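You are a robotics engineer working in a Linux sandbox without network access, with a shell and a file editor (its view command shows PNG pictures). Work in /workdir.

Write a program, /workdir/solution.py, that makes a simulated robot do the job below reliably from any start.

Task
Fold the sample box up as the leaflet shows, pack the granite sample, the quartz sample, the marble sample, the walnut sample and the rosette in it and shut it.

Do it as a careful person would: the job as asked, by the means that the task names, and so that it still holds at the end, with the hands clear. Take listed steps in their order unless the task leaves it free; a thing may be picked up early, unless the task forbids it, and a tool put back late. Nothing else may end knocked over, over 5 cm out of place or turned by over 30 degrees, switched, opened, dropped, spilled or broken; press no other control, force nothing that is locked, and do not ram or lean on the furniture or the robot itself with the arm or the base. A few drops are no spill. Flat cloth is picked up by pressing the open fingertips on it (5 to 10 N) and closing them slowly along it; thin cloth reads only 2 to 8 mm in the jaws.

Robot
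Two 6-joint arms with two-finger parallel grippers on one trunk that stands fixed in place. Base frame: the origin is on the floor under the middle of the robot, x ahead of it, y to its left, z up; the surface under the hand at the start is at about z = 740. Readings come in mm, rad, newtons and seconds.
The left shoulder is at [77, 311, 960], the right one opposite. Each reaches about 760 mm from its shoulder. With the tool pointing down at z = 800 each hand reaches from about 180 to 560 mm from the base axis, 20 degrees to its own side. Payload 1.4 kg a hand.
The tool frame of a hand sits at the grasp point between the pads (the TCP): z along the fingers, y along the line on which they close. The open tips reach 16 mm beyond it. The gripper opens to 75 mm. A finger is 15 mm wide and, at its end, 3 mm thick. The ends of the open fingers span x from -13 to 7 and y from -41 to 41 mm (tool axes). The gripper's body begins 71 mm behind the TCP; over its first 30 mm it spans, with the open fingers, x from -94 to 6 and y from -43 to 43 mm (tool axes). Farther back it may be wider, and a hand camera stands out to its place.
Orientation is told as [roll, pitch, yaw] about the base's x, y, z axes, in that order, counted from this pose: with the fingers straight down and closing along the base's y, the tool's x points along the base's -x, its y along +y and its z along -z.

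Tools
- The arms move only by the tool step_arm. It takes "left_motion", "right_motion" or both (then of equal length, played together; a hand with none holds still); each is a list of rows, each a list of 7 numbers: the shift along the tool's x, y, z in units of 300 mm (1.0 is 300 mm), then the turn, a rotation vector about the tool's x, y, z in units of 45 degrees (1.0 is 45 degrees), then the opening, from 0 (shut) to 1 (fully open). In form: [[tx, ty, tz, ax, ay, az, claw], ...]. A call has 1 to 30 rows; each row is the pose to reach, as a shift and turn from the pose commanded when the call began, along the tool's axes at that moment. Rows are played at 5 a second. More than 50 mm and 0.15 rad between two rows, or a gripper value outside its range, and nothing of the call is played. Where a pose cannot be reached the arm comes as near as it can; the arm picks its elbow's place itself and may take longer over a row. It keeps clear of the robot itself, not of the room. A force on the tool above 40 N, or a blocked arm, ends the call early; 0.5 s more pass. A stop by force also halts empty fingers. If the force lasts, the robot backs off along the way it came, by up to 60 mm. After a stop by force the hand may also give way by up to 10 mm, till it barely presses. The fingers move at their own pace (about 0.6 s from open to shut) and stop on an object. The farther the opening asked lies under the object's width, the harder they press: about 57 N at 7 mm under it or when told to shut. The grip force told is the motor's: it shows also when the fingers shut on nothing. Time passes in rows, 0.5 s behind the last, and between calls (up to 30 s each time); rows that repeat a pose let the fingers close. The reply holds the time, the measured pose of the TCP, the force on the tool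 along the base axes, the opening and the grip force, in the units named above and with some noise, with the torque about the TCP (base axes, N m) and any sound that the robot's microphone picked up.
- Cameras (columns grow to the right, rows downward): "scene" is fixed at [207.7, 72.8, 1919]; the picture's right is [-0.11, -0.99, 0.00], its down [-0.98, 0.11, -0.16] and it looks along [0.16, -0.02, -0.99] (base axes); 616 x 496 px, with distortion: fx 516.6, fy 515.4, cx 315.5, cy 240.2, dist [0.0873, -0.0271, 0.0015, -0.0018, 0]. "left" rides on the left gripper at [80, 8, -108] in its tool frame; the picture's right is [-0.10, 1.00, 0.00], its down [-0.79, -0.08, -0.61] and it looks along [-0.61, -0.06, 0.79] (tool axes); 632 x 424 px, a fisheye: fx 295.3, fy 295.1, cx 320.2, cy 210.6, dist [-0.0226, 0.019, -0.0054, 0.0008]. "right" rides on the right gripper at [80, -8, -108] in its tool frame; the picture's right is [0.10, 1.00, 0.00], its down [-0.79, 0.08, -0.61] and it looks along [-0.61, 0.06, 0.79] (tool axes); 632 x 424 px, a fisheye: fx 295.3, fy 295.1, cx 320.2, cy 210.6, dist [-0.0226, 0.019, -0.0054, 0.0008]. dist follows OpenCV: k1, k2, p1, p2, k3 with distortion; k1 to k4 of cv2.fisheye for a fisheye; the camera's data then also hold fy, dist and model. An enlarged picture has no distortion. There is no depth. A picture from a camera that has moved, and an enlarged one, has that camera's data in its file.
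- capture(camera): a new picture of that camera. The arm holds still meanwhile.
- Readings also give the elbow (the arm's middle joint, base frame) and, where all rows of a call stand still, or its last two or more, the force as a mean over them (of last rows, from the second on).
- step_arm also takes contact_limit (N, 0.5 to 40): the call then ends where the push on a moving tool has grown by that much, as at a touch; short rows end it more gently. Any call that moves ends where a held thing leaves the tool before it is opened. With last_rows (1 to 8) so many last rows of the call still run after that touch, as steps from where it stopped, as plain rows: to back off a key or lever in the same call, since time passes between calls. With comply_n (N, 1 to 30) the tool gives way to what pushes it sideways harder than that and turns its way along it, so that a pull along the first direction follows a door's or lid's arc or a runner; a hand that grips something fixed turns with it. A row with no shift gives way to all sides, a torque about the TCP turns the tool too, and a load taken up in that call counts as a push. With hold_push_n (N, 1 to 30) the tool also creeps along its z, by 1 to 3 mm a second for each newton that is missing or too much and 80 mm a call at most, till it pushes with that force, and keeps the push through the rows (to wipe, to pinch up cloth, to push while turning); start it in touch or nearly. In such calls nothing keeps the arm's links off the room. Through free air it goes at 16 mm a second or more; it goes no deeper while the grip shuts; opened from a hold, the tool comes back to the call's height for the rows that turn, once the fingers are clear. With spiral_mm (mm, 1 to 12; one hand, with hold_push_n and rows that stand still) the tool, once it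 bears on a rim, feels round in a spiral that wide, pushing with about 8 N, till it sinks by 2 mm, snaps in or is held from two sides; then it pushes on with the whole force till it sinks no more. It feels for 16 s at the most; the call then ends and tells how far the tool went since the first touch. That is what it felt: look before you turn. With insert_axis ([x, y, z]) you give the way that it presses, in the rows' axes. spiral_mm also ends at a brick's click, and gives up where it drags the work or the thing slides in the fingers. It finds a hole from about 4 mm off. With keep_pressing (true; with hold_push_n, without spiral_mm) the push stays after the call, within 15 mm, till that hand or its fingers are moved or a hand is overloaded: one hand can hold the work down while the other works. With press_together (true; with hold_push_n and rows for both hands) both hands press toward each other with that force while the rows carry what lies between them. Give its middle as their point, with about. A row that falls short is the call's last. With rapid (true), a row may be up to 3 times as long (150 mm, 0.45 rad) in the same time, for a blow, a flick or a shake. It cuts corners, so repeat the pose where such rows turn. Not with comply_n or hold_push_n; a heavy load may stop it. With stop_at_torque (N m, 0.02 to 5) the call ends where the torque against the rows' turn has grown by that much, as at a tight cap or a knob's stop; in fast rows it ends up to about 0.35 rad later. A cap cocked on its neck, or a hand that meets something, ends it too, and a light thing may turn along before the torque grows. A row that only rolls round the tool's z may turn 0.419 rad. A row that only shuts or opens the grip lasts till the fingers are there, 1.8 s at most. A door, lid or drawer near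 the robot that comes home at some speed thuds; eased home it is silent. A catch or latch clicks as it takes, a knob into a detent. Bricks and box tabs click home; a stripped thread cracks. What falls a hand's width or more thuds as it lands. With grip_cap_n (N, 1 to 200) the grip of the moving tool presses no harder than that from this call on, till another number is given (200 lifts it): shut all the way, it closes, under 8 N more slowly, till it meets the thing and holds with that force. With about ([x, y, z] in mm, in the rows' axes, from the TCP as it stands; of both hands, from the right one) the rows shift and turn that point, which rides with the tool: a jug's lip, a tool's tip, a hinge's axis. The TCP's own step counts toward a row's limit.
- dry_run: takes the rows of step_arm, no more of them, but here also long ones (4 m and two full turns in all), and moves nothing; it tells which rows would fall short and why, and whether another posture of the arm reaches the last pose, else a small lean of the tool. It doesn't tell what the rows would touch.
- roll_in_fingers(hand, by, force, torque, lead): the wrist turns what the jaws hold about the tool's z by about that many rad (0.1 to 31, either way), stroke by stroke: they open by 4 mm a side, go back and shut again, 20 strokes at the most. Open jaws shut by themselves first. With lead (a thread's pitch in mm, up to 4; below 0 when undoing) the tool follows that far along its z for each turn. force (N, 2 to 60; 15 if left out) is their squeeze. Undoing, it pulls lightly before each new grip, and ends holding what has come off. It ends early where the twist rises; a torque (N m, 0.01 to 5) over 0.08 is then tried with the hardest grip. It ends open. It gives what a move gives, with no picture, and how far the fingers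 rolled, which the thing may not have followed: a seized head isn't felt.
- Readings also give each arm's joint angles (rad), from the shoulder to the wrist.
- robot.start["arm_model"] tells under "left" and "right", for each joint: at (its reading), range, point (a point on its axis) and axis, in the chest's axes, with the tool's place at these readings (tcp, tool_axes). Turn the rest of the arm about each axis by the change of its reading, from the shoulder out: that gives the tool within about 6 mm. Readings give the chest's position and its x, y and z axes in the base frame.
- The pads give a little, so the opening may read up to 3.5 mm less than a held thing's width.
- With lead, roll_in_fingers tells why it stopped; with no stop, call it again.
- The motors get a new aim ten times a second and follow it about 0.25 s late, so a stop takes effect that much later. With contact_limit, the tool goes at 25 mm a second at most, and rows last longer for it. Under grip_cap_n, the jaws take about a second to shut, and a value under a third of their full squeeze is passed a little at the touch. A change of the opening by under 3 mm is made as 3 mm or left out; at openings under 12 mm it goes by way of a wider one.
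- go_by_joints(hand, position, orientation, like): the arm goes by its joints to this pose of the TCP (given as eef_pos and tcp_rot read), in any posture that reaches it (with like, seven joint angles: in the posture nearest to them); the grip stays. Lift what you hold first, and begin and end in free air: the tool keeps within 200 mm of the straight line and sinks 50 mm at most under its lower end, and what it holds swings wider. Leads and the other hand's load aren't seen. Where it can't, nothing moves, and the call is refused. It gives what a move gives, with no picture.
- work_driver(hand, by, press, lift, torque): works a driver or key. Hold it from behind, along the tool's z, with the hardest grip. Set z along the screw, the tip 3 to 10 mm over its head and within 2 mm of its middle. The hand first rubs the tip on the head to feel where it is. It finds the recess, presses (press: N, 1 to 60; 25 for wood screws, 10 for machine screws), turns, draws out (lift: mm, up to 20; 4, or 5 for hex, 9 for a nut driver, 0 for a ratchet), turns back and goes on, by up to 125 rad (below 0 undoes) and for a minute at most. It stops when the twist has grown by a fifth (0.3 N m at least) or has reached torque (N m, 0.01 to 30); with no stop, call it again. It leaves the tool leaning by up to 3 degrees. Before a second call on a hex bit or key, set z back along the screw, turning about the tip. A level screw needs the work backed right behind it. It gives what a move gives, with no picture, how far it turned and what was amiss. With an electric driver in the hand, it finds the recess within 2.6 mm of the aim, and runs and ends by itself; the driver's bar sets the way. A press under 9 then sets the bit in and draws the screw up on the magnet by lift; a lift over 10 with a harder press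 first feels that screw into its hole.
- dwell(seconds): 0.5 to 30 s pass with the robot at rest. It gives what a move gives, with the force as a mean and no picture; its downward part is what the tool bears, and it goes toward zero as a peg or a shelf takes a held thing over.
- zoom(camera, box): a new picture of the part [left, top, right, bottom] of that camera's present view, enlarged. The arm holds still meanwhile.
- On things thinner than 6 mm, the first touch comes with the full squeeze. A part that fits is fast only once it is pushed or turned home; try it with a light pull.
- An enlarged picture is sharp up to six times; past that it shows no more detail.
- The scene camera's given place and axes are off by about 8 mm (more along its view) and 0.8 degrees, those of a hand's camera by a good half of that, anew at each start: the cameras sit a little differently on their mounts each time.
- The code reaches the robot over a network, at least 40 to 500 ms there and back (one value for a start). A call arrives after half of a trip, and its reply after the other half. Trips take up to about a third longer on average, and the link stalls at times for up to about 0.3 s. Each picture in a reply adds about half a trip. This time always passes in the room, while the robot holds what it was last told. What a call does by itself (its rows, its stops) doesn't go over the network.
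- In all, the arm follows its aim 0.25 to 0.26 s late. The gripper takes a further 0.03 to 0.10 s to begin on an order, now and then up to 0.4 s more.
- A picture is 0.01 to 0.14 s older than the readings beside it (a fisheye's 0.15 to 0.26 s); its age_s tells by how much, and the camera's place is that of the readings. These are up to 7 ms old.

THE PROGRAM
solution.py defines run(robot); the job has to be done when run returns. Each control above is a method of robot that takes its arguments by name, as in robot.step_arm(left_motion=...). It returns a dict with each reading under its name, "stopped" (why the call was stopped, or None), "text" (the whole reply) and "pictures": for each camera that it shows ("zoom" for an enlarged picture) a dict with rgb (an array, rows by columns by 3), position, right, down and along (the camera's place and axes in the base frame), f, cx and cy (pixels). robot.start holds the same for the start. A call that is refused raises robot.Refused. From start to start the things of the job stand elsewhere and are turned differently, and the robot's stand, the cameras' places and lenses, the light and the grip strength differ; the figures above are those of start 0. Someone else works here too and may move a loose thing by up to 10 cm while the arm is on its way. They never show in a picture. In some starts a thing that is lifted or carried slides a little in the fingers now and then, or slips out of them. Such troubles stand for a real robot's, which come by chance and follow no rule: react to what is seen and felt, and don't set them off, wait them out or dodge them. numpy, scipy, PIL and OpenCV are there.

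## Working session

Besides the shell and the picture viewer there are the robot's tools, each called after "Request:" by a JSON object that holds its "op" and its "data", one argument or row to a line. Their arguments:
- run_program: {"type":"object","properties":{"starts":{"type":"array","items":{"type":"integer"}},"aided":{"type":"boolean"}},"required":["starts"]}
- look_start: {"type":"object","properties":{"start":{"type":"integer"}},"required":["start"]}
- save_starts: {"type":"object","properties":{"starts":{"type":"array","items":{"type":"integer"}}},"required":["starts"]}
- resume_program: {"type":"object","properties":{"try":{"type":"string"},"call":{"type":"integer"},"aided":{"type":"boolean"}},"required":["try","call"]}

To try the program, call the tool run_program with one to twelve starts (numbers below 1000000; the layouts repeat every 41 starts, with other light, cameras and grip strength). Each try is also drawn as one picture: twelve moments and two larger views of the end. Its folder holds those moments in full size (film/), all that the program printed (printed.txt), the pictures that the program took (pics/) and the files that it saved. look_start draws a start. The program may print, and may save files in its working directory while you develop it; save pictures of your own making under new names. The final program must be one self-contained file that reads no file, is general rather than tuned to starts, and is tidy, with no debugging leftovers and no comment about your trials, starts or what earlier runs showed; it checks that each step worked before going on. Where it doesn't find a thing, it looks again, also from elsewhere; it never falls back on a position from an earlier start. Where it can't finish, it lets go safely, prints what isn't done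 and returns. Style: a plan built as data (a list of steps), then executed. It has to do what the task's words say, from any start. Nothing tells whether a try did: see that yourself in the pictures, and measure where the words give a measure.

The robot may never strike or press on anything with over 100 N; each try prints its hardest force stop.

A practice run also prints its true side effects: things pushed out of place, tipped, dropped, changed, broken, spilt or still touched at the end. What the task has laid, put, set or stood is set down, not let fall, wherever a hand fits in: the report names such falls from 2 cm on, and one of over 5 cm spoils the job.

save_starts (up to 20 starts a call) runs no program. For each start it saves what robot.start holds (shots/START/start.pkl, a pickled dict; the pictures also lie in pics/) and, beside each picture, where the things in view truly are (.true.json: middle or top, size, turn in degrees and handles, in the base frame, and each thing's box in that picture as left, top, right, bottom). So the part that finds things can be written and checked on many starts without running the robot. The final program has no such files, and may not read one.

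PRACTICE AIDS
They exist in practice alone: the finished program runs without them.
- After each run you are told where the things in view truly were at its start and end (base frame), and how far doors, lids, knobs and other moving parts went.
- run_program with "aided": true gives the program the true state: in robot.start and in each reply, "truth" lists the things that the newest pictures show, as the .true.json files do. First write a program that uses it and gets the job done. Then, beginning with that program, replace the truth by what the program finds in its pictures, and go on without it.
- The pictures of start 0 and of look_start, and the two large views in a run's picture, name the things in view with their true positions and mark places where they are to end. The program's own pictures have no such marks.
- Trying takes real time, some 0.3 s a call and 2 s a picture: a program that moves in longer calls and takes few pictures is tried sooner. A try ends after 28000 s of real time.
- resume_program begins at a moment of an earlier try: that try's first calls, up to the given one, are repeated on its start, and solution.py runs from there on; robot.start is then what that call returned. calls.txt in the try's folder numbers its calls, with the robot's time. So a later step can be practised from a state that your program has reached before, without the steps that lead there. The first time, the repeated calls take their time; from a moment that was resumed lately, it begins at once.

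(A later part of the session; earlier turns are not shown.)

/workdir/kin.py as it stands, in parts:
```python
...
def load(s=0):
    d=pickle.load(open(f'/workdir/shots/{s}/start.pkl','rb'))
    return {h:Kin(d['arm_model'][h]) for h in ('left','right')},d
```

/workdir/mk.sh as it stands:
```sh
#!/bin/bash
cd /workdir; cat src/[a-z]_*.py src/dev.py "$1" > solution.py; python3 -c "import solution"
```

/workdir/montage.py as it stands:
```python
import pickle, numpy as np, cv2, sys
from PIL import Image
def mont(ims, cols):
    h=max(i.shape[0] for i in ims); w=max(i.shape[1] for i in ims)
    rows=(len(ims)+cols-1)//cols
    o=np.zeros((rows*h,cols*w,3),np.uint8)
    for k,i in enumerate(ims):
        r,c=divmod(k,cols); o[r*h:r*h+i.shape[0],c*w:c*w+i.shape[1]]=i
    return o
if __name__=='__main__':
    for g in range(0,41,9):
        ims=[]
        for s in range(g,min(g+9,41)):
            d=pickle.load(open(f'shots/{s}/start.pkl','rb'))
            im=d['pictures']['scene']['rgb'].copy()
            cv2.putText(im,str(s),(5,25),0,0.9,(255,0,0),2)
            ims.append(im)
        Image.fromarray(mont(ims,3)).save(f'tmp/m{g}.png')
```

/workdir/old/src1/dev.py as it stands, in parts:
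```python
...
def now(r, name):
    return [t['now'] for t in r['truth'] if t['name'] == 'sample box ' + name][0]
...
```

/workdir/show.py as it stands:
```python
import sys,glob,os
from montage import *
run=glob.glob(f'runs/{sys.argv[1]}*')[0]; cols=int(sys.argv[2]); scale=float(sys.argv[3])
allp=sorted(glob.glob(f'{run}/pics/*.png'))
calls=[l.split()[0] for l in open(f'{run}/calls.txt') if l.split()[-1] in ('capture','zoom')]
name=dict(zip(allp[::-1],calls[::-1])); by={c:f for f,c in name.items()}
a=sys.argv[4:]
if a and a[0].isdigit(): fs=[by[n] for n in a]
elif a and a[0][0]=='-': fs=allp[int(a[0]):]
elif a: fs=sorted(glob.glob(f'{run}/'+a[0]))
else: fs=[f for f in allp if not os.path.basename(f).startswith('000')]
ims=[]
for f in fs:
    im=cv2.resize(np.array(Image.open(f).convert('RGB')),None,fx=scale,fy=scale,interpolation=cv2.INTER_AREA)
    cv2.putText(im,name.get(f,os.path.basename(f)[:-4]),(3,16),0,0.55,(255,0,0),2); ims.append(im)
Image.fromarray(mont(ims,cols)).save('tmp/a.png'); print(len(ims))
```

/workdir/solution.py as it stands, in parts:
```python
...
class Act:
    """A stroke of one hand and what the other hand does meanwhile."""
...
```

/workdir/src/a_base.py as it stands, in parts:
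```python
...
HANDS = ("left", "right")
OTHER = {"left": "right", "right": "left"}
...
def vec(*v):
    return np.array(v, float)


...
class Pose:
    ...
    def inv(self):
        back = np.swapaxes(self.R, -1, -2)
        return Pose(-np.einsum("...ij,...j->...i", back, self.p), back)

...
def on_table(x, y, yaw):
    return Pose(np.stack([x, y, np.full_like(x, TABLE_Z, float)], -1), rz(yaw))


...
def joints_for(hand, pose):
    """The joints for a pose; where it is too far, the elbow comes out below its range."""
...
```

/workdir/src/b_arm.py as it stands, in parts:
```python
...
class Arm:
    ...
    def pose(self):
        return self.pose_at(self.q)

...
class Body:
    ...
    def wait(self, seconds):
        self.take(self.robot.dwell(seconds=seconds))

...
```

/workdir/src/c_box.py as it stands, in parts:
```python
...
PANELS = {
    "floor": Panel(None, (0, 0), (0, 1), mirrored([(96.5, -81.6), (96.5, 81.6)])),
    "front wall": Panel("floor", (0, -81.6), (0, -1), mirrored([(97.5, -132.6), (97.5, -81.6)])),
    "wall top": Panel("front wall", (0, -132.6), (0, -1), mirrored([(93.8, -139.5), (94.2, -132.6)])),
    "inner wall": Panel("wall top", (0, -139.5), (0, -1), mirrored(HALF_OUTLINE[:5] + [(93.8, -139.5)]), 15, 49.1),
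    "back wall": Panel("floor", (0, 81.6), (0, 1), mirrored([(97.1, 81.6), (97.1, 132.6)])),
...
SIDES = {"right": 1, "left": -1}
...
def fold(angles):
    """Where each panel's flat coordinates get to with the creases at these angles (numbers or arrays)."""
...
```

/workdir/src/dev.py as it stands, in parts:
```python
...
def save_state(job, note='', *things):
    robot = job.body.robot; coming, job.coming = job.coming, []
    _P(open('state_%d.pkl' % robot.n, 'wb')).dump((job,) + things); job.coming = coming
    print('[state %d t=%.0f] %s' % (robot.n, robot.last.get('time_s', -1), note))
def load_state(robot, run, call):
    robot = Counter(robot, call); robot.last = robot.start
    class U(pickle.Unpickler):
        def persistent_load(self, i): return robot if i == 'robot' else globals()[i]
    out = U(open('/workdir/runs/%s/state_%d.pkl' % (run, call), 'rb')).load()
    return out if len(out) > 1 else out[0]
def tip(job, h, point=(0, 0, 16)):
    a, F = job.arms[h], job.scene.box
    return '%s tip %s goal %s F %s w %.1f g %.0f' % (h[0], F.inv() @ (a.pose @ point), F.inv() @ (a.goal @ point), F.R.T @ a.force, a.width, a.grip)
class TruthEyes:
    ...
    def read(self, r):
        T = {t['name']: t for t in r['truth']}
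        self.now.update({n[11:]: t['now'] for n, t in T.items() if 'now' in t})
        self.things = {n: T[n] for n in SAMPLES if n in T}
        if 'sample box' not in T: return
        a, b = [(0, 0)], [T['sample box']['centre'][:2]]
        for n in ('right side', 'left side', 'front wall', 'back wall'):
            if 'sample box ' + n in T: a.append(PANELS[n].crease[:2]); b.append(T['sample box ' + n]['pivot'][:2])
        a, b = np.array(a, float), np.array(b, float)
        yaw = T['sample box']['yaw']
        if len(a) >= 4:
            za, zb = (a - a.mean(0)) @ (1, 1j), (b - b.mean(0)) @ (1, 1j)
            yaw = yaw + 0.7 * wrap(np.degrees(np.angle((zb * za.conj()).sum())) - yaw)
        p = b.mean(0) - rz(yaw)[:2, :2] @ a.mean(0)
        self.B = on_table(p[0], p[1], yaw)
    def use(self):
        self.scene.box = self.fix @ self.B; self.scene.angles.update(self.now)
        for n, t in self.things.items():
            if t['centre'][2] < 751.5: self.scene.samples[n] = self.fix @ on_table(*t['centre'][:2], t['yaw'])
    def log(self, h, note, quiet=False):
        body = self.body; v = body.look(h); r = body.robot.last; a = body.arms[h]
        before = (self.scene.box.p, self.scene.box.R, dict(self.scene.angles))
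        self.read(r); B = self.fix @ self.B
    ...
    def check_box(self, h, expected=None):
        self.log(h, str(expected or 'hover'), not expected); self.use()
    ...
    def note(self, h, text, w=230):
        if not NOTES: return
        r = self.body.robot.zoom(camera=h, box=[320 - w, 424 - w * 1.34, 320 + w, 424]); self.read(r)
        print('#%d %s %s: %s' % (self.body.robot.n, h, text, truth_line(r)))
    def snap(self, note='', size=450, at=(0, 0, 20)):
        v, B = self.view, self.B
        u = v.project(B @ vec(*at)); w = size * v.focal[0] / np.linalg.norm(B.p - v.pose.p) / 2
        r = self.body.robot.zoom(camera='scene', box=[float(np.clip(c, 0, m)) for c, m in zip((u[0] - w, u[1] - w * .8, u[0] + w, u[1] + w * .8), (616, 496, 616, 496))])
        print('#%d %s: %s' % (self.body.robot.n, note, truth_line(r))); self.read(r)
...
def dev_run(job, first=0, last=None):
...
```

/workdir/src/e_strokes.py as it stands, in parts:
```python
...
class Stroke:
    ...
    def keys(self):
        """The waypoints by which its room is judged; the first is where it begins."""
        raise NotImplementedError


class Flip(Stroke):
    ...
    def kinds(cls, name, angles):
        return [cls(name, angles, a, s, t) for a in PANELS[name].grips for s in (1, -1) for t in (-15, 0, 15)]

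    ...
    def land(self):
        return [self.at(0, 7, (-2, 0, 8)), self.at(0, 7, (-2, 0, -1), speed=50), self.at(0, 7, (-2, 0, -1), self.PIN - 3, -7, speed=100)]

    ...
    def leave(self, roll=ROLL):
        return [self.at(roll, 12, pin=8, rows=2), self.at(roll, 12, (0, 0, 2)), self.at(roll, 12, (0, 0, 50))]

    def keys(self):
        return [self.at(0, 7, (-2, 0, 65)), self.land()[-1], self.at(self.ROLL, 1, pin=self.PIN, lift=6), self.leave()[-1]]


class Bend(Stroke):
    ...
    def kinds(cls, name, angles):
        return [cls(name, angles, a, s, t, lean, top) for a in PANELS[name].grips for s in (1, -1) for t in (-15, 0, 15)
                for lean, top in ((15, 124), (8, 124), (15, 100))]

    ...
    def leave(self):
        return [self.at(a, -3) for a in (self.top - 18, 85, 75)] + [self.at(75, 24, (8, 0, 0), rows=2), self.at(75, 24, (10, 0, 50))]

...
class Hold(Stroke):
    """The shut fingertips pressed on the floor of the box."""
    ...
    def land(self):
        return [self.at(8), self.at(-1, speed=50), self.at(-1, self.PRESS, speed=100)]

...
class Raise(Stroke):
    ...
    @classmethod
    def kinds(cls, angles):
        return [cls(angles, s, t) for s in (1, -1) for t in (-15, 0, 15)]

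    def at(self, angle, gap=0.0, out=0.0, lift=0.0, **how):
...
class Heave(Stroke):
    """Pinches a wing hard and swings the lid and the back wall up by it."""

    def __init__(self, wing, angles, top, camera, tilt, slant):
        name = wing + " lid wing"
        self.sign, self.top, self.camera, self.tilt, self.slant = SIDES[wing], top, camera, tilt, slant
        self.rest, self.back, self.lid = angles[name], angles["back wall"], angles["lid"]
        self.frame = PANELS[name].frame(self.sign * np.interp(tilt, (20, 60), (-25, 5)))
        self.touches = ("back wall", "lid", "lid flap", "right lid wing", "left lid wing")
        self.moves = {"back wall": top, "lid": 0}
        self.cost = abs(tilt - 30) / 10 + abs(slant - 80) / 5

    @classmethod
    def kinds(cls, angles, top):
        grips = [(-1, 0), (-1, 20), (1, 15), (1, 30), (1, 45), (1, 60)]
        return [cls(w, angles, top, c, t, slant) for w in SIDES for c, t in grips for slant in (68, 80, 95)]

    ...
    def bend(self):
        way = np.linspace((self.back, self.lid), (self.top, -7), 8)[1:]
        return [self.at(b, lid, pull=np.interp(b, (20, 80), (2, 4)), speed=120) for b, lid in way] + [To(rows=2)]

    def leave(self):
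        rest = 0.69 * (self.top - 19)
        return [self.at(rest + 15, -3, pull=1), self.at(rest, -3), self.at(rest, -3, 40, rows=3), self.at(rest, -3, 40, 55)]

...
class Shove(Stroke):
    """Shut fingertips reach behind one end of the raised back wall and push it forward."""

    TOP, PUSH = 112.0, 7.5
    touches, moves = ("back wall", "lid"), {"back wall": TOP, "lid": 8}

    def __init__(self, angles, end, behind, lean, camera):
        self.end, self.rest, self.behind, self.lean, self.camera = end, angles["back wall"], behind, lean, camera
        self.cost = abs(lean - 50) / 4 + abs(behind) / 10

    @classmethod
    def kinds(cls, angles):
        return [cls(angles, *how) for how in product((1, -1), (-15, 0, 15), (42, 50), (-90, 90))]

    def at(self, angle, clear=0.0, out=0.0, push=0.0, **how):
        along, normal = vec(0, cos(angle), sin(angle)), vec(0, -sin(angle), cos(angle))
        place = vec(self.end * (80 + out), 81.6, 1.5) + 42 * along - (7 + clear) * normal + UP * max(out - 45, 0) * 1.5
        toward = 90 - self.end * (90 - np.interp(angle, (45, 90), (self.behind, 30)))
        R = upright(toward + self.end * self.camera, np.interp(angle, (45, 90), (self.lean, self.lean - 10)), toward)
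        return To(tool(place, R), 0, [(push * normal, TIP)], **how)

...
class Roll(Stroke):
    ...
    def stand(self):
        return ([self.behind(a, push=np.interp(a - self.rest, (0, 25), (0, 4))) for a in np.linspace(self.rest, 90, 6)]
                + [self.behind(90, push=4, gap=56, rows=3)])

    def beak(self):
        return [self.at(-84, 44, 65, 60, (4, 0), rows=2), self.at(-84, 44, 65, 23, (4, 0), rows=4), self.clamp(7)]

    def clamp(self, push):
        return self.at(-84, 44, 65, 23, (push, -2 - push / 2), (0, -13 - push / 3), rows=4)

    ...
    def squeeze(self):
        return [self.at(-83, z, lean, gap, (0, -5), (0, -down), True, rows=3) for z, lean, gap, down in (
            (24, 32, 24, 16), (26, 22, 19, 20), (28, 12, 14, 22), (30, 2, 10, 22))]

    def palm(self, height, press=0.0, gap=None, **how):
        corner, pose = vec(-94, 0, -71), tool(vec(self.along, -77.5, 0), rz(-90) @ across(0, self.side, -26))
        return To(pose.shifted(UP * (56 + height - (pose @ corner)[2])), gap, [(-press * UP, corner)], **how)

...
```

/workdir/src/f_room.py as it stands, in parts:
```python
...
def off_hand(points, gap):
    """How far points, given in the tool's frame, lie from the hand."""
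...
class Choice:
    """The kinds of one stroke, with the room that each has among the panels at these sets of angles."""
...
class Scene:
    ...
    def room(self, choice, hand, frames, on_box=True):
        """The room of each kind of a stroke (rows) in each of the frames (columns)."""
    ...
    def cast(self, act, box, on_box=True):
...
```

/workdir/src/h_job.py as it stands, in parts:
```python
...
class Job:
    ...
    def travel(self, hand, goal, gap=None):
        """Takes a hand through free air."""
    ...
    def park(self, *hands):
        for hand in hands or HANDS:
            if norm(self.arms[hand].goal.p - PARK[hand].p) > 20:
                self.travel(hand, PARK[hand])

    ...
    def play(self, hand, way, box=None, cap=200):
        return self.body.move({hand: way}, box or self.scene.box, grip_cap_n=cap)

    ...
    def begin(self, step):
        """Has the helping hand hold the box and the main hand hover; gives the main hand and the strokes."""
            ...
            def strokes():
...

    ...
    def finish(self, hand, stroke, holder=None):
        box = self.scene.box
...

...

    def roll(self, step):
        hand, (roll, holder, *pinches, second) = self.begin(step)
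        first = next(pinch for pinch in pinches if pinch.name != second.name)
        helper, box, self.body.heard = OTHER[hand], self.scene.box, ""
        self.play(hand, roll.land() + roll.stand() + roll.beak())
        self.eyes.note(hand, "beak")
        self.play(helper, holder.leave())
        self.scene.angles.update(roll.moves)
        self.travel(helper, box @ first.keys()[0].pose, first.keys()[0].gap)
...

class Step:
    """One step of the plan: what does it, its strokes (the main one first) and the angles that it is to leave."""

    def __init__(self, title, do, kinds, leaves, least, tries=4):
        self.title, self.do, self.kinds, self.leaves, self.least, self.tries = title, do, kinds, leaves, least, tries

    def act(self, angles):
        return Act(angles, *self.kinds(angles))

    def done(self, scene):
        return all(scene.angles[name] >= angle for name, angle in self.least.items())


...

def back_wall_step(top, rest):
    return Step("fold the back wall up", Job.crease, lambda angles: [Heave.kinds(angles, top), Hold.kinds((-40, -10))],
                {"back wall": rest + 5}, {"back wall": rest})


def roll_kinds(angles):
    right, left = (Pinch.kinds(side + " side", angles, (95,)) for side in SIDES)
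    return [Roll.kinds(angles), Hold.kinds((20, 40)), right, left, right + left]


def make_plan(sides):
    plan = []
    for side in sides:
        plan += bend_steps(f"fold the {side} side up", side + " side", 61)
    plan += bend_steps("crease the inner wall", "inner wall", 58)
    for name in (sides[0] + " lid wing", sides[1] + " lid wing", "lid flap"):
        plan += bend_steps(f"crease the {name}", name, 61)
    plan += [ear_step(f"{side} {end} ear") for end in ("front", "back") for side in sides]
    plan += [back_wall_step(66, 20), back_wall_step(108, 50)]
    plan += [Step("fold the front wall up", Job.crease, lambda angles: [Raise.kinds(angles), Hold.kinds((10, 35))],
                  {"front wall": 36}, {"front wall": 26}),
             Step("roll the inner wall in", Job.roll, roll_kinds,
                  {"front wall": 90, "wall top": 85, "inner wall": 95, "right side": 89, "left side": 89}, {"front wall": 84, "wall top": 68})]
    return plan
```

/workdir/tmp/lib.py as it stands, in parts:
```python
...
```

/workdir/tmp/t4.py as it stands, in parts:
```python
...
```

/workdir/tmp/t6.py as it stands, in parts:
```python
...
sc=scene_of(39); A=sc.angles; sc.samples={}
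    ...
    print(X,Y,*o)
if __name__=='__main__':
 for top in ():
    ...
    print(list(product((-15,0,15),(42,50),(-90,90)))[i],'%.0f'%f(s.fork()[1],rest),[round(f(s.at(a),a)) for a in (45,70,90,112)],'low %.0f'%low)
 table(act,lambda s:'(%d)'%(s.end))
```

```bash
cd /workdir; python3 - <<'E'
p='/workdir/src/e_strokes.py'; s=open(p).read()
s=s.replace('''    touches, moves = ("back wall", "lid"), {"back wall": TOP, "lid": 8}

    def __init__(self, angles, end,''','''    touches, moves = ("back wall", "lid", "right back ear", "left back ear"), {"back wall": TOP, "lid": 8}

    def __init__(self, angles, end,''')
open(p,'w').write(s)
E
sed -i "s/'(%d)'%(s.end)/'(%d,%d,%d,%d)'%(s.end,s.behind,s.lean,s.camera)/" tmp/t6.py; python3 tmp/t6.py | grep -v '^('
```

```text
shove 33 [-19 -19 -28 -15 -19   2 -28 -15 -19   0 -28 -15 -19 -19 -28 -15 -19   2 -28 -15 -19   0 -28 -15]
400 -60
350 -30
380 40
420 60
350 -100
```

```bash
cd /workdir; cat > tmp/t7.py <<'E'
exec(open('/workdir/tmp/t6.py').read().replace("__name__=='__main__'","0"))
A['back wall']=33
for s in Shove.kinds(A)[:12]:
    P=fold(A); o=[]
    for k in s.keys():
        d={n:off_hand(k.pose.inv()@(P[n]@p.points),0).min() for n,p in PANELS.items() if n not in s.touches}
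        n=min(d,key=d.get); o.append('%s %.0f'%(n,d[n]))
    print(s.behind,s.lean,s.camera,o, [round((k.pose@vec(102,32,-92))[2]) for k in s.keys()])
E
python3 tmp/t7.py
```

```text
-15 42 -90 ['right lid wing 40', 'right lid wing 36', 'right lid wing -1', 'right lid wing -10'] [166, 113, 113, 152]
-15 42 90 ['right side 36', 'right side 14', 'right side -10', 'right lid wing -3'] [123, 71, 71, 118]
-15 50 -90 ['right lid wing 40', 'right lid wing 35', 'right lid wing 3', 'right lid wing -13'] [158, 106, 106, 146]
-15 50 90 ['right side 36', 'right side 18', 'right side -8', 'right lid wing -8'] [109, 57, 57, 105]
0 42 -90 ['right lid wing 40', 'right lid wing 36', 'right lid wing -2', 'right lid wing -10'] [166, 113, 113, 152]
0 42 90 ['right lid wing 40', 'right side 25', 'right lid wing -1', 'right lid wing -3'] [123, 71, 71, 118]
0 50 -90 ['right lid wing 39', 'right lid wing 34', 'right lid wing 1', 'right lid wing -13'] [158, 106, 106, 146]
0 50 90 ['right lid wing 39', 'right side 27', 'right side -7', 'right lid wing -8'] [109, 57, 57, 105]
15 42 -90 ['right lid wing 37', 'right lid wing 29', 'right lid wing -8', 'right lid wing -10'] [166, 113, 113, 152]
15 42 90 ['right lid wing 37', 'right side 25', 'right lid wing -3', 'right lid wing -3'] [123, 71, 71, 118]
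15 50 -90 ['right lid wing 36', 'right lid wing 33', 'right lid wing 1', 'right lid wing -13'] [158, 106, 106, 146]
15 50 90 ['right lid wing 36', 'right side 28', 'right lid wing 1', 'right lid wing -8'] [109, 57, 57, 105]
```

```bash
cd /workdir; python3 - <<'E'
p='/workdir/src/e_strokes.py'; s=open(p).read()
s=s.replace('''np.interp(angle, (45, 90), (self.behind, 30))''','''np.interp(angle, (50, 105), (self.behind, 45))''')
s=s.replace('''np.interp(angle, (45, 90), (self.lean, self.lean - 10))''','''np.interp(angle, (50, 105), (self.lean, 30))''')
s=s.replace('''    touches, moves = ("back wall", "lid", "right back ear", "left back ear"), {"back wall": TOP, "lid": 8}
''','''    touches = ("back wall", "lid", "right back ear", "left back ear", "right lid wing", "left lid wing")
    moves = {"back wall": TOP, "lid": 8}
''')
s=s.replace("product((1, -1), (-15, 0, 15), (42, 50), (-90, 90))","product((1, -1), (-15, 0, 15), (42, 50), (-90, 90))")
s=s.replace("self.cost = abs(lean - 50) / 4 + abs(behind) / 10","self.cost = abs(lean - 50) / 3 + abs(behind) / 10")
open(p,'w').write(s)
E
python3 tmp/t6.py
```

```text
shove 33 [ 53 -19  53 -12  53   8  53  -9  53  22  53  26  53 -19  53 -12  53   8  53  -9  53  22  53  26]
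(-15, 42, -90) -2 [-3, -2, -1, -1] low 10
(-15, 42, 90) -10 [-4, -5, -3, 2] low 10
(-15, 50, -90) -3 [-2, -3, -2, -1] low 9
(-15, 50, 90) -8 [-6, -3, -3, 2] low 9
(0, 42, -90) -2 [-4, -2, -1, -1] low 10
(0, 42, 90) -6 [-4, -4, -3, 2] low 10
(0, 50, -90) -2 [-2, -2, -2, -1] low 9
(0, 50, 90) -7 [-5, -3, -2, 2] low 9
(15, 42, -90) -8 [-5, -2, -1, -1] low 10
(15, 42, 90) -3 [-4, -3, -2, 2] low 10
(15, 50, -90) -1 [-3, 0, -2, -1] low 9
(15, 50, 90) -3 [-3, -3, -2, 2] low 9
400 -60
350 -30
380 40
420 60
350 -100
```

```bash
cd /workdir; cat > tmp/t7.py <<'E'
exec(open('/workdir/tmp/t6.py').read().replace("__name__=='__main__'","0"))
A['back wall']=33
ch=Choice(Shove.kinds(A),A)
for X,Y in ((400,-60),(380,40)):
  for h in HANDS:
    o=[]
    for yaw in range(90,450,15):
        r=sc.room(ch,h,on_table(float(X),float(Y),float(yaw))[None])[:,0]; i=r.argmax(); s=ch.strokes[i]
        if r[i]>-15:o.append('%d:%.0f(%d,%d,%d,%d)'%(yaw,r[i],s.end,s.behind,s.lean,s.camera))
    print(X,Y,h,*o)
B=on_table(400.,-60.,240.)
for i in (2,6,10,14,22):
  print(ch.strokes[i].end,joints_for('right',B@ch.poses[i]).round().tolist())
E
python3 tmp/t7.py
```

```text
400 -60 left 90:-8(1,0,42,90) 105:-3(1,15,50,-90) 285:23(-1,-15,42,-90) 300:25(-1,-15,42,-90) 315:25(-1,-15,42,-90) 330:5(-1,0,42,-90) 345:-1(-1,0,50,-90) 405:23(1,15,42,90) 420:25(1,15,50,90) 435:17(1,15,50,90)
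400 -60 right 90:-8(-1,0,42,90) 105:17(-1,15,50,90) 120:25(-1,15,50,90) 135:0(-1,15,42,90) 180:-6(1,15,50,90) 195:-1(1,15,42,-90) 210:5(1,0,42,-90) 225:25(1,-15,42,-90) 240:25(1,-15,42,-90) 255:25(1,-15,42,-90) 345:-5(-1,-15,42,-90) 405:-2(-1,0,50,-90) 420:-0(-1,0,42,90)
380 40 left 105:-4(1,15,50,90) 120:-3(1,15,42,-90) 135:-10(1,-15,50,-90) 270:-3(-1,-15,42,-90) 285:25(-1,-15,42,-90) 300:25(-1,-15,42,-90) 315:25(-1,-15,42,-90) 330:-1(-1,0,50,-90) 345:-2(-1,0,42,90) 405:15(1,15,42,90) 420:25(1,15,50,90) 435:8(1,0,42,90)
380 40 right 90:-15(-1,15,42,-90) 105:8(-1,0,42,90) 120:25(-1,15,50,90) 135:23(-1,15,42,90) 195:-1(1,0,42,-90) 210:-4(1,0,50,-90) 225:25(1,-15,42,-90) 240:25(1,-15,42,-90) 255:25(1,-15,42,-90) 420:-5(-1,-15,50,-90) 435:-0(-1,15,42,-90)
1 [[-17.0, 27.0, 134.0, -10.0, -42.0, 40.0], [-11.0, 39.0, 132.0, -25.0, -39.0, 47.0], [-4.0, 41.0, 129.0, -28.0, -35.0, 54.0], [8.0, 48.0, 84.0, 52.0, -30.0, -8.0]]
1 [[-17.0, 33.0, 119.0, 13.0, -48.0, 20.0], [-12.0, 43.0, 118.0, -2.0, -47.0, 27.0], [-5.0, 45.0, 115.0, -7.0, -44.0, 36.0], [8.0, 48.0, 84.0, 52.0, -30.0, -8.0]]
1 [[-16.0, 42.0, 101.0, 38.0, -50.0, -2.0], [-11.0, 50.0, 101.0, 24.0, -50.0, 6.0], [-5.0, 52.0, 98.0, 19.0, -49.0, 15.0], [8.0, 48.0, 84.0, 52.0, -30.0, -8.0]]
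-1 [[36.0, 89.0, -140.0, 120.0, 29.0, 62.0], [35.0, 93.0, -118.0, 116.0, 30.0, 61.0], [33.0, 93.0, -91.0, 115.0, 31.0, 60.0], [25.0, 86.0, -38.0, 110.0, -5.0, 99.0]]
-1 [[30.0, 89.0, -153.0, 126.0, 11.0, 80.0], [29.0, 93.0, -132.0, 122.0, 12.0, 79.0], [27.0, 93.0, -106.0, 122.0, 14.0, 78.0], [25.0, 86.0, -38.0, 110.0, -5.0, 99.0]]
```

```bash
cd /workdir; cat > tmp/t7.py <<'E'
exec(open('/workdir/tmp/t6.py').read().replace("__name__=='__main__'","0"))
A['back wall']=33
for top,lid,rows in ((112,8,(-20,0)),(112,8,(-45,-25)),(105,3,(-45,-25))):
  Shove.moves={'back wall':top,'lid':lid}
  act=Act(A,Shove.kinds(A),Hold.kinds(rows)); ch=act.choices[1]
  print((ch.clear>5).sum(),len(ch.clear),ch.clear.max())
  for yaw in (210,225,240,255):
    B=on_table(400.,-60.,float(yaw)); r=sc.room(ch,'left',B[None])[:,0]; print(yaw,r.max(),(r>5).sum(),sc.cast(act,B).room)
E
python3 tmp/t7.py
```

```text
0 384 -6.096286195573871
210 -50.0 0 -50.0
225 -50.0 0 -50.0
240 -50.0 0 -50.0
255 -50.0 0 -50.0
2 384 16.576849826960355
210 16.576849826960355 1 4.622972000278338
225 2.3505509225826984 0 2.3505509225826984
240 16.576849826960355 1 16.576849826960355
255 16.576849826960355 1 16.576849826960355
28 384 34.75454706913638
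210 25.0 24 4.622972000278338
225 25.0 22 25.0
240 25.0 24 25.0
255 25.0 17 25.0
```

```bash
cd /workdir; python3 - <<'E'
p='/workdir/src/e_strokes.py'; s=open(p).read()
s=s.replace('''moves = {"back wall": TOP, "lid": 8}''','''moves = {"back wall": TOP, "lid": 3}''').replace("TOP, PUSH = 112.0, 7.5","TOP, PUSH = 110.0, 7.5")
s=s.replace('''    def __init__(self, wing, angles, top, camera, tilt, slant):
        name = wing + " lid wing"
        self.sign, self.top, self.camera, self.tilt, self.slant = SIDES[wing], top, camera, tilt, slant
''','''    TOP = 78.0
    touches = ("back wall", "lid", "lid flap", "right lid wing", "left lid wing")
    moves = {"back wall": TOP, "lid": 0}

    def __init__(self, wing, angles, camera, tilt, slant):
        name = wing + " lid wing"
        self.sign, self.camera, self.tilt, self.slant = SIDES[wing], camera, tilt, slant
''').replace('''        self.touches = ("back wall", "lid", "lid flap", "right lid wing", "left lid wing")
        self.moves = {"back wall": top, "lid": 0}
''','').replace('''    def kinds(cls, angles, top):
        grips = [(-1, 0), (-1, 20), (1, 15), (1, 30), (1, 45), (1, 60)]
        return [cls(w, angles, top, c, t, slant)''','''    def kinds(cls, angles):
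        grips = [(-1, 0), (-1, 20), (1, 15), (1, 30), (1, 45), (1, 60)]
        return [cls(w, angles, c, t, slant)''').replace("(self.top, -7), 8)","(self.TOP, -7), 8)").replace("rest = 0.69 * (self.top - 19)","rest = 36")
open(p,'w').write(s)
p='/workdir/src/h_job.py'; s=open(p).read()
a=s.index('def back_wall_step'); b=s.index('def roll_kinds')
s=s[:a]+s[b:]
s=s.replace('''    plan += [back_wall_step(66, 20), back_wall_step(108, 50)]
    plan += [Step("fold the front''','''    plan += [Step("lift the back wall", Job.crease, lambda angles: [Heave.kinds(angles), Hold.kinds((-40, -10))],
                  {"back wall": 34}, {"back wall": 29}),
             Step("fold the back wall up", Job.crease, lambda angles: [Shove.kinds(angles), Hold.kinds((-58, -45))],
                  {"back wall": 58}, {"back wall": 52}),
             Step("fold the front''')
a=s.index('    def roll(self, step)'); b=s.index('class Step:')
s=s[:a]+'''    def backing(self, hand, roll, box):
        """Where the tip of the finger that backs the front wall is."""
        arm = self.arms[hand]
        return box.inv() @ (arm.pose @ vec(0, roll.side * arm.width / 2, 16))

    def roll(self, step):
        hand, (roll, holder, *pinches, second) = self.begin(step)
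        first = next(pinch for pinch in pinches if pinch.name != second.name)
        helper, box, self.body.heard = OTHER[hand], self.scene.box, ""
        N = lambda h, text: (print(tip(self, hand, vec(0, roll.side * self.arms[hand].width / 2, 16)), '|', tip(self, helper)), self.eyes.note(h, text))
        self.play(hand, roll.land() + roll.stand())
        N(hand, "stand")
        self.play(hand, roll.beak())
        N(hand, "beak")
        self.play(helper, holder.leave())
        self.scene.angles.update(roll.moves)
        self.travel(helper, box @ first.keys()[0].pose, first.keys()[0].gap)
        self.play(helper, first.land())
        self.play(hand, [roll.clamp(13)])
        N(helper, "A")
        self.play(helper, first.leave())
        self.travel(helper, box @ second.keys()[0].pose, second.keys()[0].gap)
        self.play(helper, second.land(10))
        N(helper, "B")
        save_state(self, 'B', hand, roll, second)
        self.roll2(step, hand, roll, second)

    def roll2(self, step, hand, roll, second):
        helper = OTHER[hand]
        N = lambda h, text: (print(tip(self, hand, vec(0, roll.side * self.arms[hand].width / 2, 16)), '|', tip(self, helper)), self.eyes.note(h, text))
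        for to in roll.roll():
            self.play(hand, [to])
            N(hand, "rolled")
        for k, to in enumerate(roll.squeeze()):
            self.play(hand, [to], cap=40 + k % 2)
            if k == 0:
                self.play(helper, second.leave())
                self.park(helper)
            N(hand, "squeezed")
        save_state(self, 'squeezed', hand, roll, second)
        self.play(hand, [roll.palm(6, 10, rows=2)], cap=7)
        N(hand, "palm")
        self.play(hand, [roll.palm(0, 28, speed=60)], cap=8)
        for _ in range(3):
            self.body.wait(3)
            N(hand, "pressed " + self.body.heard)
        self.finish(hand, roll)
        self.eyes.check_box(hand, step.leaves)


'''+s[b:]
s=s.replace('{"front wall": 84, "wall top": 68})]','{"front wall": 84, "wall top": 68}, 1)]')
open(p,'w').write(s)
E
python3 tmp/t4.py | tail -12
cat > exp/e32.py <<'E'
def run(robot):
    job = load_state(robot, '054_start39', 290)
    dev_run(job, 16)
    job.park(); job.eyes.snap('end')
E
./mk.sh exp/e32.py
```

```text
      carry right left side n 8 [450. -43.] 90
fold the right front ear in    left room 25 score 19  39.5s
fold the left front ear in     right room 25 score 19  0.5s
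      carry right left side n 11 [330. -43.] 240
fold the right back ear in     right room 18 score 17  21.8s
fold the left back ear in      left room 20 score 15  0.6s
lift the back wall             right room 19 score 17  0.8s
fold the back wall up          right room 12 score 12  0.3s
      carry left left side n 4 [420. -43.] 240
fold the front wall up         left room 18 score 12  25.1s
      carry right right side n 3 [ 420. -113.] 210
roll the inner wall in         left room 7 score 1  40.4s
```

Request:
{"op": "resume_program", "data": {
  "try": "054_start39",
  "call": 290,
  "aided": true
}}

```text
start 39: the program ran to its end; ended at 842 s after 80 calls; force stops 1, the hardest at 40 N; side effects: none; picture: runs/057_start39/film.png
truly, at the start (base frame, mm): sample box middle [420.0, -113.0, 741.0], turned -165.0 degrees; granite sample middle [377.0, 186.0, 750.0], turned 70.0 degrees; sample box inside top [420.0, -114.0, 743.0], turned -165.0 degrees; quartz sample middle [477.0, 130.0, 750.0], turned -102.0 degrees; marble sample middle [259.0, 308.0, 750.0], turned 135.0 degrees; walnut sample middle [607.0, 226.0, 749.0], turned -94.0 degrees; rosette middle [506.0, 245.0, 750.0], turned -142.0 degrees; sample box right front ear middle [275.0, -39.0, 741.0], turned to -0.0 degrees (shut 90.0, open 0.0); sample box inner wall middle [378.0, 47.0, 741.0], turned to -0.0 degrees (shut 90.0, open 0.0); sample box right side middle [301.0, -143.0, 741.0], turned to 0.0 degrees (shut 90.0, open 0.0); sample box front wall middle [393.0, -9.0, 741.0], turned to -0.0 degrees (shut 90.0, open 0.0); sample box wall top middle [386.0, 19.0, 741.0], turned to -0.0 degrees (shut 90.0, open 0.0); sample box left front ear middle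 [511.0, 22.0, 741.0], turned to -0.0 degrees (shut 90.0, open 0.0); sample box right back ear middle [328.0, -246.0, 741.0], turned to 0.0 degrees (shut 90.0, open 0.0); sample box back wall middle [447.0, -216.0, 741.0], turned to -0.0 degrees (shut 90.0, open 0.0); sample box left side middle [538.0, -82.0, 741.0], turned to 0.0 degrees (shut 90.0, open 0.0)
truly, at the end (base frame, mm): sample box middle [410.0, -55.0, 741.0], turned -140.0 degrees; granite sample middle [377.0, 186.0, 750.0], turned 70.0 degrees; sample box inside top [411.0, -57.0, 743.0], turned -140.0 degrees; quartz sample middle [477.0, 130.0, 750.0], turned -102.0 degrees; marble sample middle [259.0, 308.0, 750.0], turned 135.0 degrees; walnut sample middle [607.0, 226.0, 749.0], turned -94.0 degrees; rosette middle [506.0, 245.0, 750.0], turned -142.0 degrees; sample box right lid wing middle [427.0, -235.0, 855.0], turned to 63.0 degrees (shut 90.0, open 0.0); sample box right back ear middle [401.0, -175.0, 776.0], turned to 73.5 degrees (shut 90.0, open 0.0); sample box lid flap middle [536.0, -208.0, 919.0], turned to 70.5 degrees (shut 90.0, open 0.0); sample box right side middle [327.0, -124.0, 765.0], turned to 63.9 degrees (shut 90.0, open 0.0); sample box lid middle [513.0, -180.0, 841.0], turned to 0.0 degrees (shut 90.0, open 0.0)
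truly, parts that move: sample box right front ear turns from 90 (shut) to 0 (open) degrees: -0 at the start, -0.1 to 110.5 on the way, 62.8 at the end; sample box inner wall turns from 90 (shut) to 0 (open) degrees: -0 at the start, -0 to 112.6 on the way, 63.4 at the end; sample box right side turns from 90 (shut) to 0 (open) degrees: 0 at the start, 0 to 123.3 on the way, 63.9 at the end; sample box front wall turns from 90 (shut) to 0 (open) degrees: -0 at the start, -0.2 to 0.8 on the way, 0.3 at the end; sample box wall top turns from 90 (shut) to 0 (open) degrees: -0 at the start, -0.3 to 10.1 on the way, 1 at the end; sample box left front ear turns from 90 (shut) to 0 (open) degrees: -0 at the start, -0 to 109.4 on the way, 62.3 at the end; sample box right back ear turns from 90 (shut) to 0 (open) degrees: 0 at the start, 0 to 125.5 on the way, 73.5 at the end; sample box back wall turns from 90 (shut) to 0 (open) degrees: -0 at the start, -0.3 to 105.9 on the way, 51.4 at the end
[state 290 t=641] before step 16 lift the back wall
#301 right {'back wall': 34}: box [335, -88, 741] y168 t0 LW=71 FLAP=70 RFE=63 LFE=62 IW=64 RS=63 LS=63
#312 right {'back wall': 34}: box [336, -89, 741] y169 t0 LW=71 FLAP=70 RFE=63 LFE=62 IW=64 RS=63 LID=-3
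[state 312 t=-1] before step 17 fold the back wall up
#334 right {'back wall': 58}: box [417, -56, 741] y224 t0 RW=67 LFE=62 RBE=64 LS=63 IW=64 RFE=63
#345 right {'back wall': 58}: box [417, -56, 741] y223 t0 RW=64 LFE=62 RBE=73 LS=64 IW=64 RFE=63 RS=64
#356 right {'back wall': 58}: box [414, -56, 741] y222 t0 RW=64 LFE=62 RBE=73 LS=64 IW=63 RFE=63 RS=64
#367 right {'back wall': 58}: box [410, -55, 741] y220 t0 RW=63 LFE=62 RBE=74 LS=64 IW=63 RFE=63 RS=64
FAILED fold the back wall up
[state 367 t=-1] end
#370 end: box [410, -55, 741] y220 t0 RW=63 RBE=74 FLAP=70 RS=64
```

```bash
cd /workdir; cat runs/057_start39/printed.txt | cut -c1-250; python3 show.py 057 4 0.6 | tail -1; grep -n "back wall\|lid " runs/057_start39/*.txt | grep -v printed | cut -c1-50 | head
```

```text
[state 290 t=641] before step 16 lift the back wall
#301 right {'back wall': 34}: box [335, -88, 741] y168 t0 LW=71 FLAP=70 RFE=63 LFE=62 IW=64 RS=63 LS=63
#312 right {'back wall': 34}: box [336, -89, 741] y169 t0 LW=71 FLAP=70 RFE=63 LFE=62 IW=64 RS=63 LID=-3
[state 312 t=-1] before step 17 fold the back wall up
#334 right {'back wall': 58}: box [417, -56, 741] y224 t0 RW=67 LFE=62 RBE=64 LS=63 IW=64 RFE=63
#345 right {'back wall': 58}: box [417, -56, 741] y223 t0 RW=64 LFE=62 RBE=73 LS=64 IW=64 RFE=63 RS=64
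#356 right {'back wall': 58}: box [414, -56, 741] y222 t0 RW=64 LFE=62 RBE=73 LS=64 IW=63 RFE=63 RS=64
#367 right {'back wall': 58}: box [410, -55, 741] y220 t0 RW=63 LFE=62 RBE=74 LS=64 IW=63 RFE=63 RS=64
FAILED fold the back wall up
[state 367 t=-1] end
#370 end: box [410, -55, 741] y220 t0 RW=63 RBE=74 FLAP=70 RS=64
24
```

View /workdir/runs/057_start39/film.png

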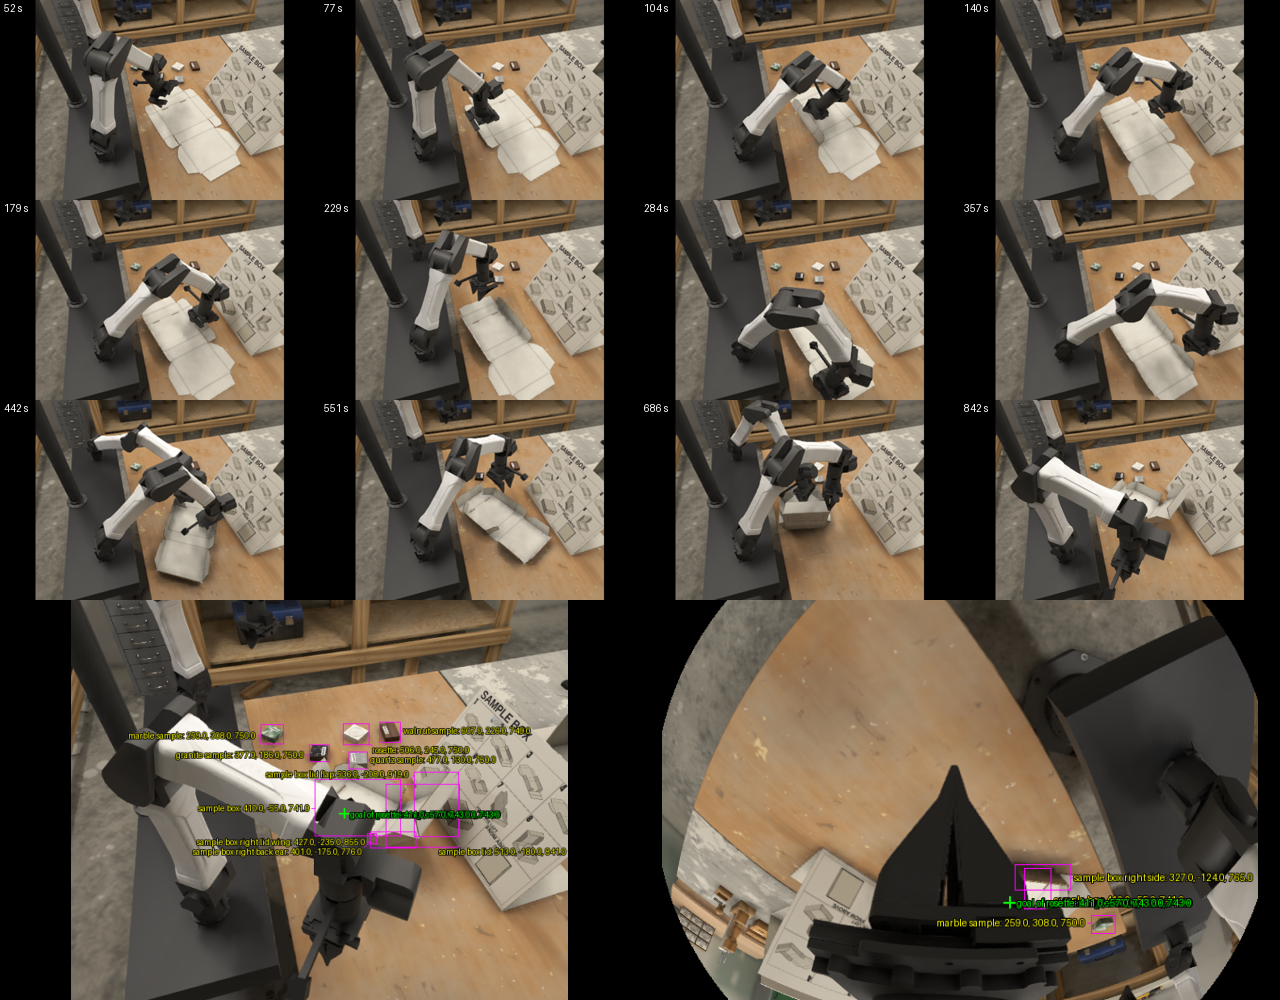

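```bash
cd /workdir; python3 - <<'E'
import pickle
L=pickle.load(open('runs/057_start39/look_367.pkl','rb'))
for t in L['truth']:
    if 'lid' in t['name'] or 'side' in t['name']: print({k:v for k,v in t.items() if k not in('box',)})
p='/workdir/src/dev.py'; s=open(p).read()
s=s.replace('''        self.B = on_table(p[0], p[1], yaw)
''','''        self.B = on_table(p[0], p[1], yaw)
        self.T = T
    def infer(self):
        T = self.T
        if 'sample box back wall' not in T and 'sample box lid' in T:
            y, z = (self.B.inv() @ T['sample box lid']['pivot'])[1:] - (81.6, 1.5)
            self.now['back wall'] = float(np.degrees(np.arctan2(z, y)))
''').replace('''    def use(self):
''','''    def use(self):
        self.infer()
''').replace("        if 'sample box' not in T: return\n","        self.T = T\n        if 'sample box' not in T: return\n")
open(p,'w').write(s)
E
sed -i 's/{"back wall": 58}, {"back wall": 52})/{"back wall": 52}, {"back wall": 47})/' src/h_job.py
cat > exp/e32.py <<'E'
def run(robot):
    job = load_state(robot, '057_start39', 367)
    job.scene.angles['back wall'] = job.eyes.now['back wall'] = 51
    dev_run(job, 18)
    job.park(); job.eyes.snap('end')
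E
./mk.sh exp/e32.py
```

```text
{'name': 'sample box inside', 'top': [411.0, -57.0, 743.0], 'size': [166.0, 126.0], 'yaw': -140.0}
{'name': 'sample box right lid wing', 'centre': [427.0, -235.0, 855.0], 'handles': [[420.0, -237.0, 873.0]], 'moves': 'turns', 'axis': [-0.4, 0.48, -0.78], 'pivot': [442.0, -238.0, 841.0], 'now': 63.0, 'shut_open': [90.0, 0.0]}
{'name': 'sample box left side', 'centre': [493.0, 13.0, 765.0], 'moves': 'turns', 'axis': [0.64, -0.77, 0.0], 'pivot': [485.0, 6.0, 741.0], 'now': 63.9, 'shut_open': [90.0, 0.0]}
{'name': 'sample box right side', 'centre': [327.0, -124.0, 765.0], 'moves': 'turns', 'axis': [-0.64, 0.77, 0.0], 'pivot': [336.0, -117.0, 741.0], 'now': 63.9, 'shut_open': [90.0, 0.0]}
```

Request:
{"op": "resume_program", "data": {
  "try": "057_start39",
  "call": 367,
  "aided": true
}}

```text
start 39: the program ran to its end; ended at 1024 s after 73 calls; force stops 0; side effects: none; picture: runs/058_start39/film.png
truly, at the start (base frame, mm): sample box middle [420.0, -113.0, 741.0], turned -165.0 degrees; granite sample middle [377.0, 186.0, 750.0], turned 70.0 degrees; sample box inside top [420.0, -114.0, 743.0], turned -165.0 degrees; quartz sample middle [477.0, 130.0, 750.0], turned -102.0 degrees; marble sample middle [259.0, 308.0, 750.0], turned 135.0 degrees; walnut sample middle [607.0, 226.0, 749.0], turned -94.0 degrees; rosette middle [506.0, 245.0, 750.0], turned -142.0 degrees; sample box right front ear middle [275.0, -39.0, 741.0], turned to -0.0 degrees (shut 90.0, open 0.0); sample box inner wall middle [378.0, 47.0, 741.0], turned to -0.0 degrees (shut 90.0, open 0.0); sample box right side middle [301.0, -143.0, 741.0], turned to 0.0 degrees (shut 90.0, open 0.0); sample box front wall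 middle [393.0, -9.0, 741.0], turned to -0.0 degrees (shut 90.0, open 0.0); sample box wall top middle [386.0, 19.0, 741.0], turned to -0.0 degrees (shut 90.0, open 0.0); sample box left front ear middle [511.0, 22.0, 741.0], turned to -0.0 degrees (shut 90.0, open 0.0); sample box right back ear middle [328.0, -246.0, 741.0], turned to 0.0 degrees (shut 90.0, open 0.0); sample box back wall middle [447.0, -216.0, 741.0], turned to -0.0 degrees (shut 90.0, open 0.0); sample box left side middle [538.0, -82.0, 741.0], turned to 0.0 degrees (shut 90.0, open 0.0)
truly, at the end (base frame, mm): sample box middle [461.0, -194.0, 741.0], turned -155.0 degrees; granite sample middle [377.0, 186.0, 750.0], turned 70.0 degrees; sample box inside top [462.0, -196.0, 743.0], turned -155.0 degrees; quartz sample middle [477.0, 130.0, 750.0], turned -102.0 degrees; marble sample middle [259.0, 308.0, 750.0], turned 135.0 degrees; walnut sample middle [607.0, 226.0, 749.0], turned -94.0 degrees; rosette middle [506.0, 245.0, 750.0], turned -142.0 degrees; sample box right lid wing middle [436.0, -380.0, 849.0], turned to 63.0 degrees (shut 90.0, open 0.0); sample box right back ear middle [423.0, -308.0, 776.0], turned to 73.1 degrees (shut 90.0, open 0.0); sample box lid flap middle [550.0, -385.0, 910.0], turned to 70.4 degrees (shut 90.0, open 0.0); sample box right side middle [364.0, -240.0, 765.0], turned to 65.6 degrees (shut 90.0, open 0.0); sample box lid middle [532.0, -347.0, 835.0], turned to -0.4 degrees (shut 90.0, open 0.0); sample box back wall middle [503.0, -284.0, 760.0], turned to 47.4 degrees (shut 90.0, open 0.0); sample box left lid wing middle [619.0, -295.0, 850.0], turned to 63.5 degrees (shut 90.0, open 0.0); sample box left back ear middle [572.0, -238.0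, 776.0], turned to 73.1 degrees (shut 90.0, open 0.0); sample box inner wall middle [412.0, -91.0, 807.0], turned to 64.7 degrees (shut 90.0, open 0.0)
truly, parts that move: sample box right front ear turns from 90 (shut) to 0 (open) degrees: -0 at the start, -0 to 106 on the way, 65.7 at the end; sample box inner wall turns from 90 (shut) to 0 (open) degrees: -0 at the start, -0 to 66.9 on the way, 64.7 at the end; sample box right side turns from 90 (shut) to 0 (open) degrees: 0 at the start, 0 to 66.6 on the way, 65.6 at the end; sample box front wall turns from 90 (shut) to 0 (open) degrees: -0 at the start, -0 to 97.4 on the way, 46 at the end; sample box wall top turns from 90 (shut) to 0 (open) degrees: -0 at the start, -6.2 to 1 on the way, -2.8 at the end; sample box left front ear turns from 90 (shut) to 0 (open) degrees: -0 at the start, -0 to 105.8 on the way, 65.6 at the end; sample box right back ear turns from 90 (shut) to 0 (open) degrees: 0 at the start, 0 to 125.5 on the way, 73.1 at the end; sample box back wall turns from 90 (shut) to 0 (open) degrees: -0 at the start, -0 to 105.9 on the way, 47.4 at the end
rm: stopped in row 8 (left hand): the arm was blocked (hand on something outside); the commanded pose is now the measured one | stopped in row 8 (left hand): the arm was blocked (hand on something outside); the commanded pose is now the measured one>
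l tip [-16.5 -92.    2.5] goal [-16.5 -92.    2.5] F [-0.2  1.   0.3] w 0.0 g 18 | r tip [321.9 239.4 187.1] goal [335.2 237.2 204. ] F [ 0.2 -0.1  0.1] w 43.8 g 0
#421 left squeezed: box [457, -177, 741] y202 t0 WT=-3 FW=45 IW=65 LFE=65 RFE=65 LS=66 RS=66 RW=63 LBE=73
l tip [ -11.  -103.6   -6.6] goal [-36.  -76.2  29.4] F [-0.3  2.7 19.6] w 0.0 g 17 | r tip [322.  239.3 187.2] goal [335.2 237.2 204. ] F [0.3 0.1 0. ] w 43.8 g 0
#423 left squeezed: box [457, -177, 741] y202 t0 WT=-3 FW=45 IW=65 LFE=65 RFE=65 LS=66 RS=66 RW=63 LBE=73
l tip [ -11.7 -102.3   -5.9] goal [-36.  -78.1  30.1] F [ 0.4  0.2 19.4] w 0.0 g 17 | r tip [322.  239.3 187.2] goal [335.2 237.2 204. ] F [-0.3 -0.9 -0.9] w 43.8 g 0
#425 left squeezed: box [458, -181, 741] y202 t0 WT=-3 FW=46 IW=65 LFE=65 RFE=66 LS=66 RS=66 RW=63 LBE=73
[state 425 t=-1] squeezed
l tip [-17.3 -98.1   2.7] goal [-36.  -77.6  25. ] F [4.8 1.9 6.2] w 0.0 g 18 | r tip [322.  239.3 187.1] goal [335.2 237.2 204. ] F [-0.1  0.3 -0.8] w 43.8 g 0
#427 left palm: box [459, -189, 741] y204 t0 WT=-3 FW=46 IW=65 LFE=66 RFE=66 LS=66 RS=66 RW=63 LBE=73
l tip [ -15.4 -101.9   -2.1] goal [-36.  -77.6  19. ] F [10.2  2.6 19.9] w 0.0 g 18 | r tip [322.  239.3 187.1] goal [335.2 237.2 204. ] F [-0.2 -0.2  0.8] w 43.8 g 0
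#430 left pressed : box [459, -191, 741] y205 t0 WT=-3 FW=46 IW=65 LFE=66 RFE=66 LS=66 RS=66 RW=63 LBE=73
l tip [ -15.4 -101.8   -2.1] goal [-36.  -77.6  19. ] F [ 9.   3.3 20.5] w 0.0 g 18 | r tip [322.  239.3 187.1] goal [335.2 237.2 204. ] F [-0.7 -0.9 -0.3] w 43.8 g 0
#432 left pressed : box [459, -191, 741] y205 t0 WT=-3 FW=46 IW=65 LFE=66 RFE=66 LS=66 RS=66 RW=63 LBE=73
l tip [ -15.5 -101.8   -2.1] goal [-36.  -77.6  19. ] F [ 8.9  2.3 19.4] w 0.0 g 17 | r tip [322.1 239.4 187.1] goal [335.2 237.2 204. ] F [ 0.2 -0.1  0.8] w 43.8 g 0
#434 left pressed : box [459, -191, 741] y205 t0 WT=-3 FW=46 IW=65 LFE=66 RFE=66 LS=66 RS=66 RW=63 LBE=73
#436 left {'front wall': 90, 'wall top': 85, 'inner wall': 95, 'right side': 89, 'left side': 89}: box [461, -194, 741] y205 t0 IW=65 WT=-3 FW=46 LFE=66 RFE=66 LS=65 RS=66 RW=63 LBE=73
FAILED roll the inner wall in
[state 436 t=-1] end
#440 end: box [461, -194, 741] y205 t0 RW=63 RBE=73 FLAP=70 RS=66 BW=47 RFE=66 LW=64 LBE=73
```

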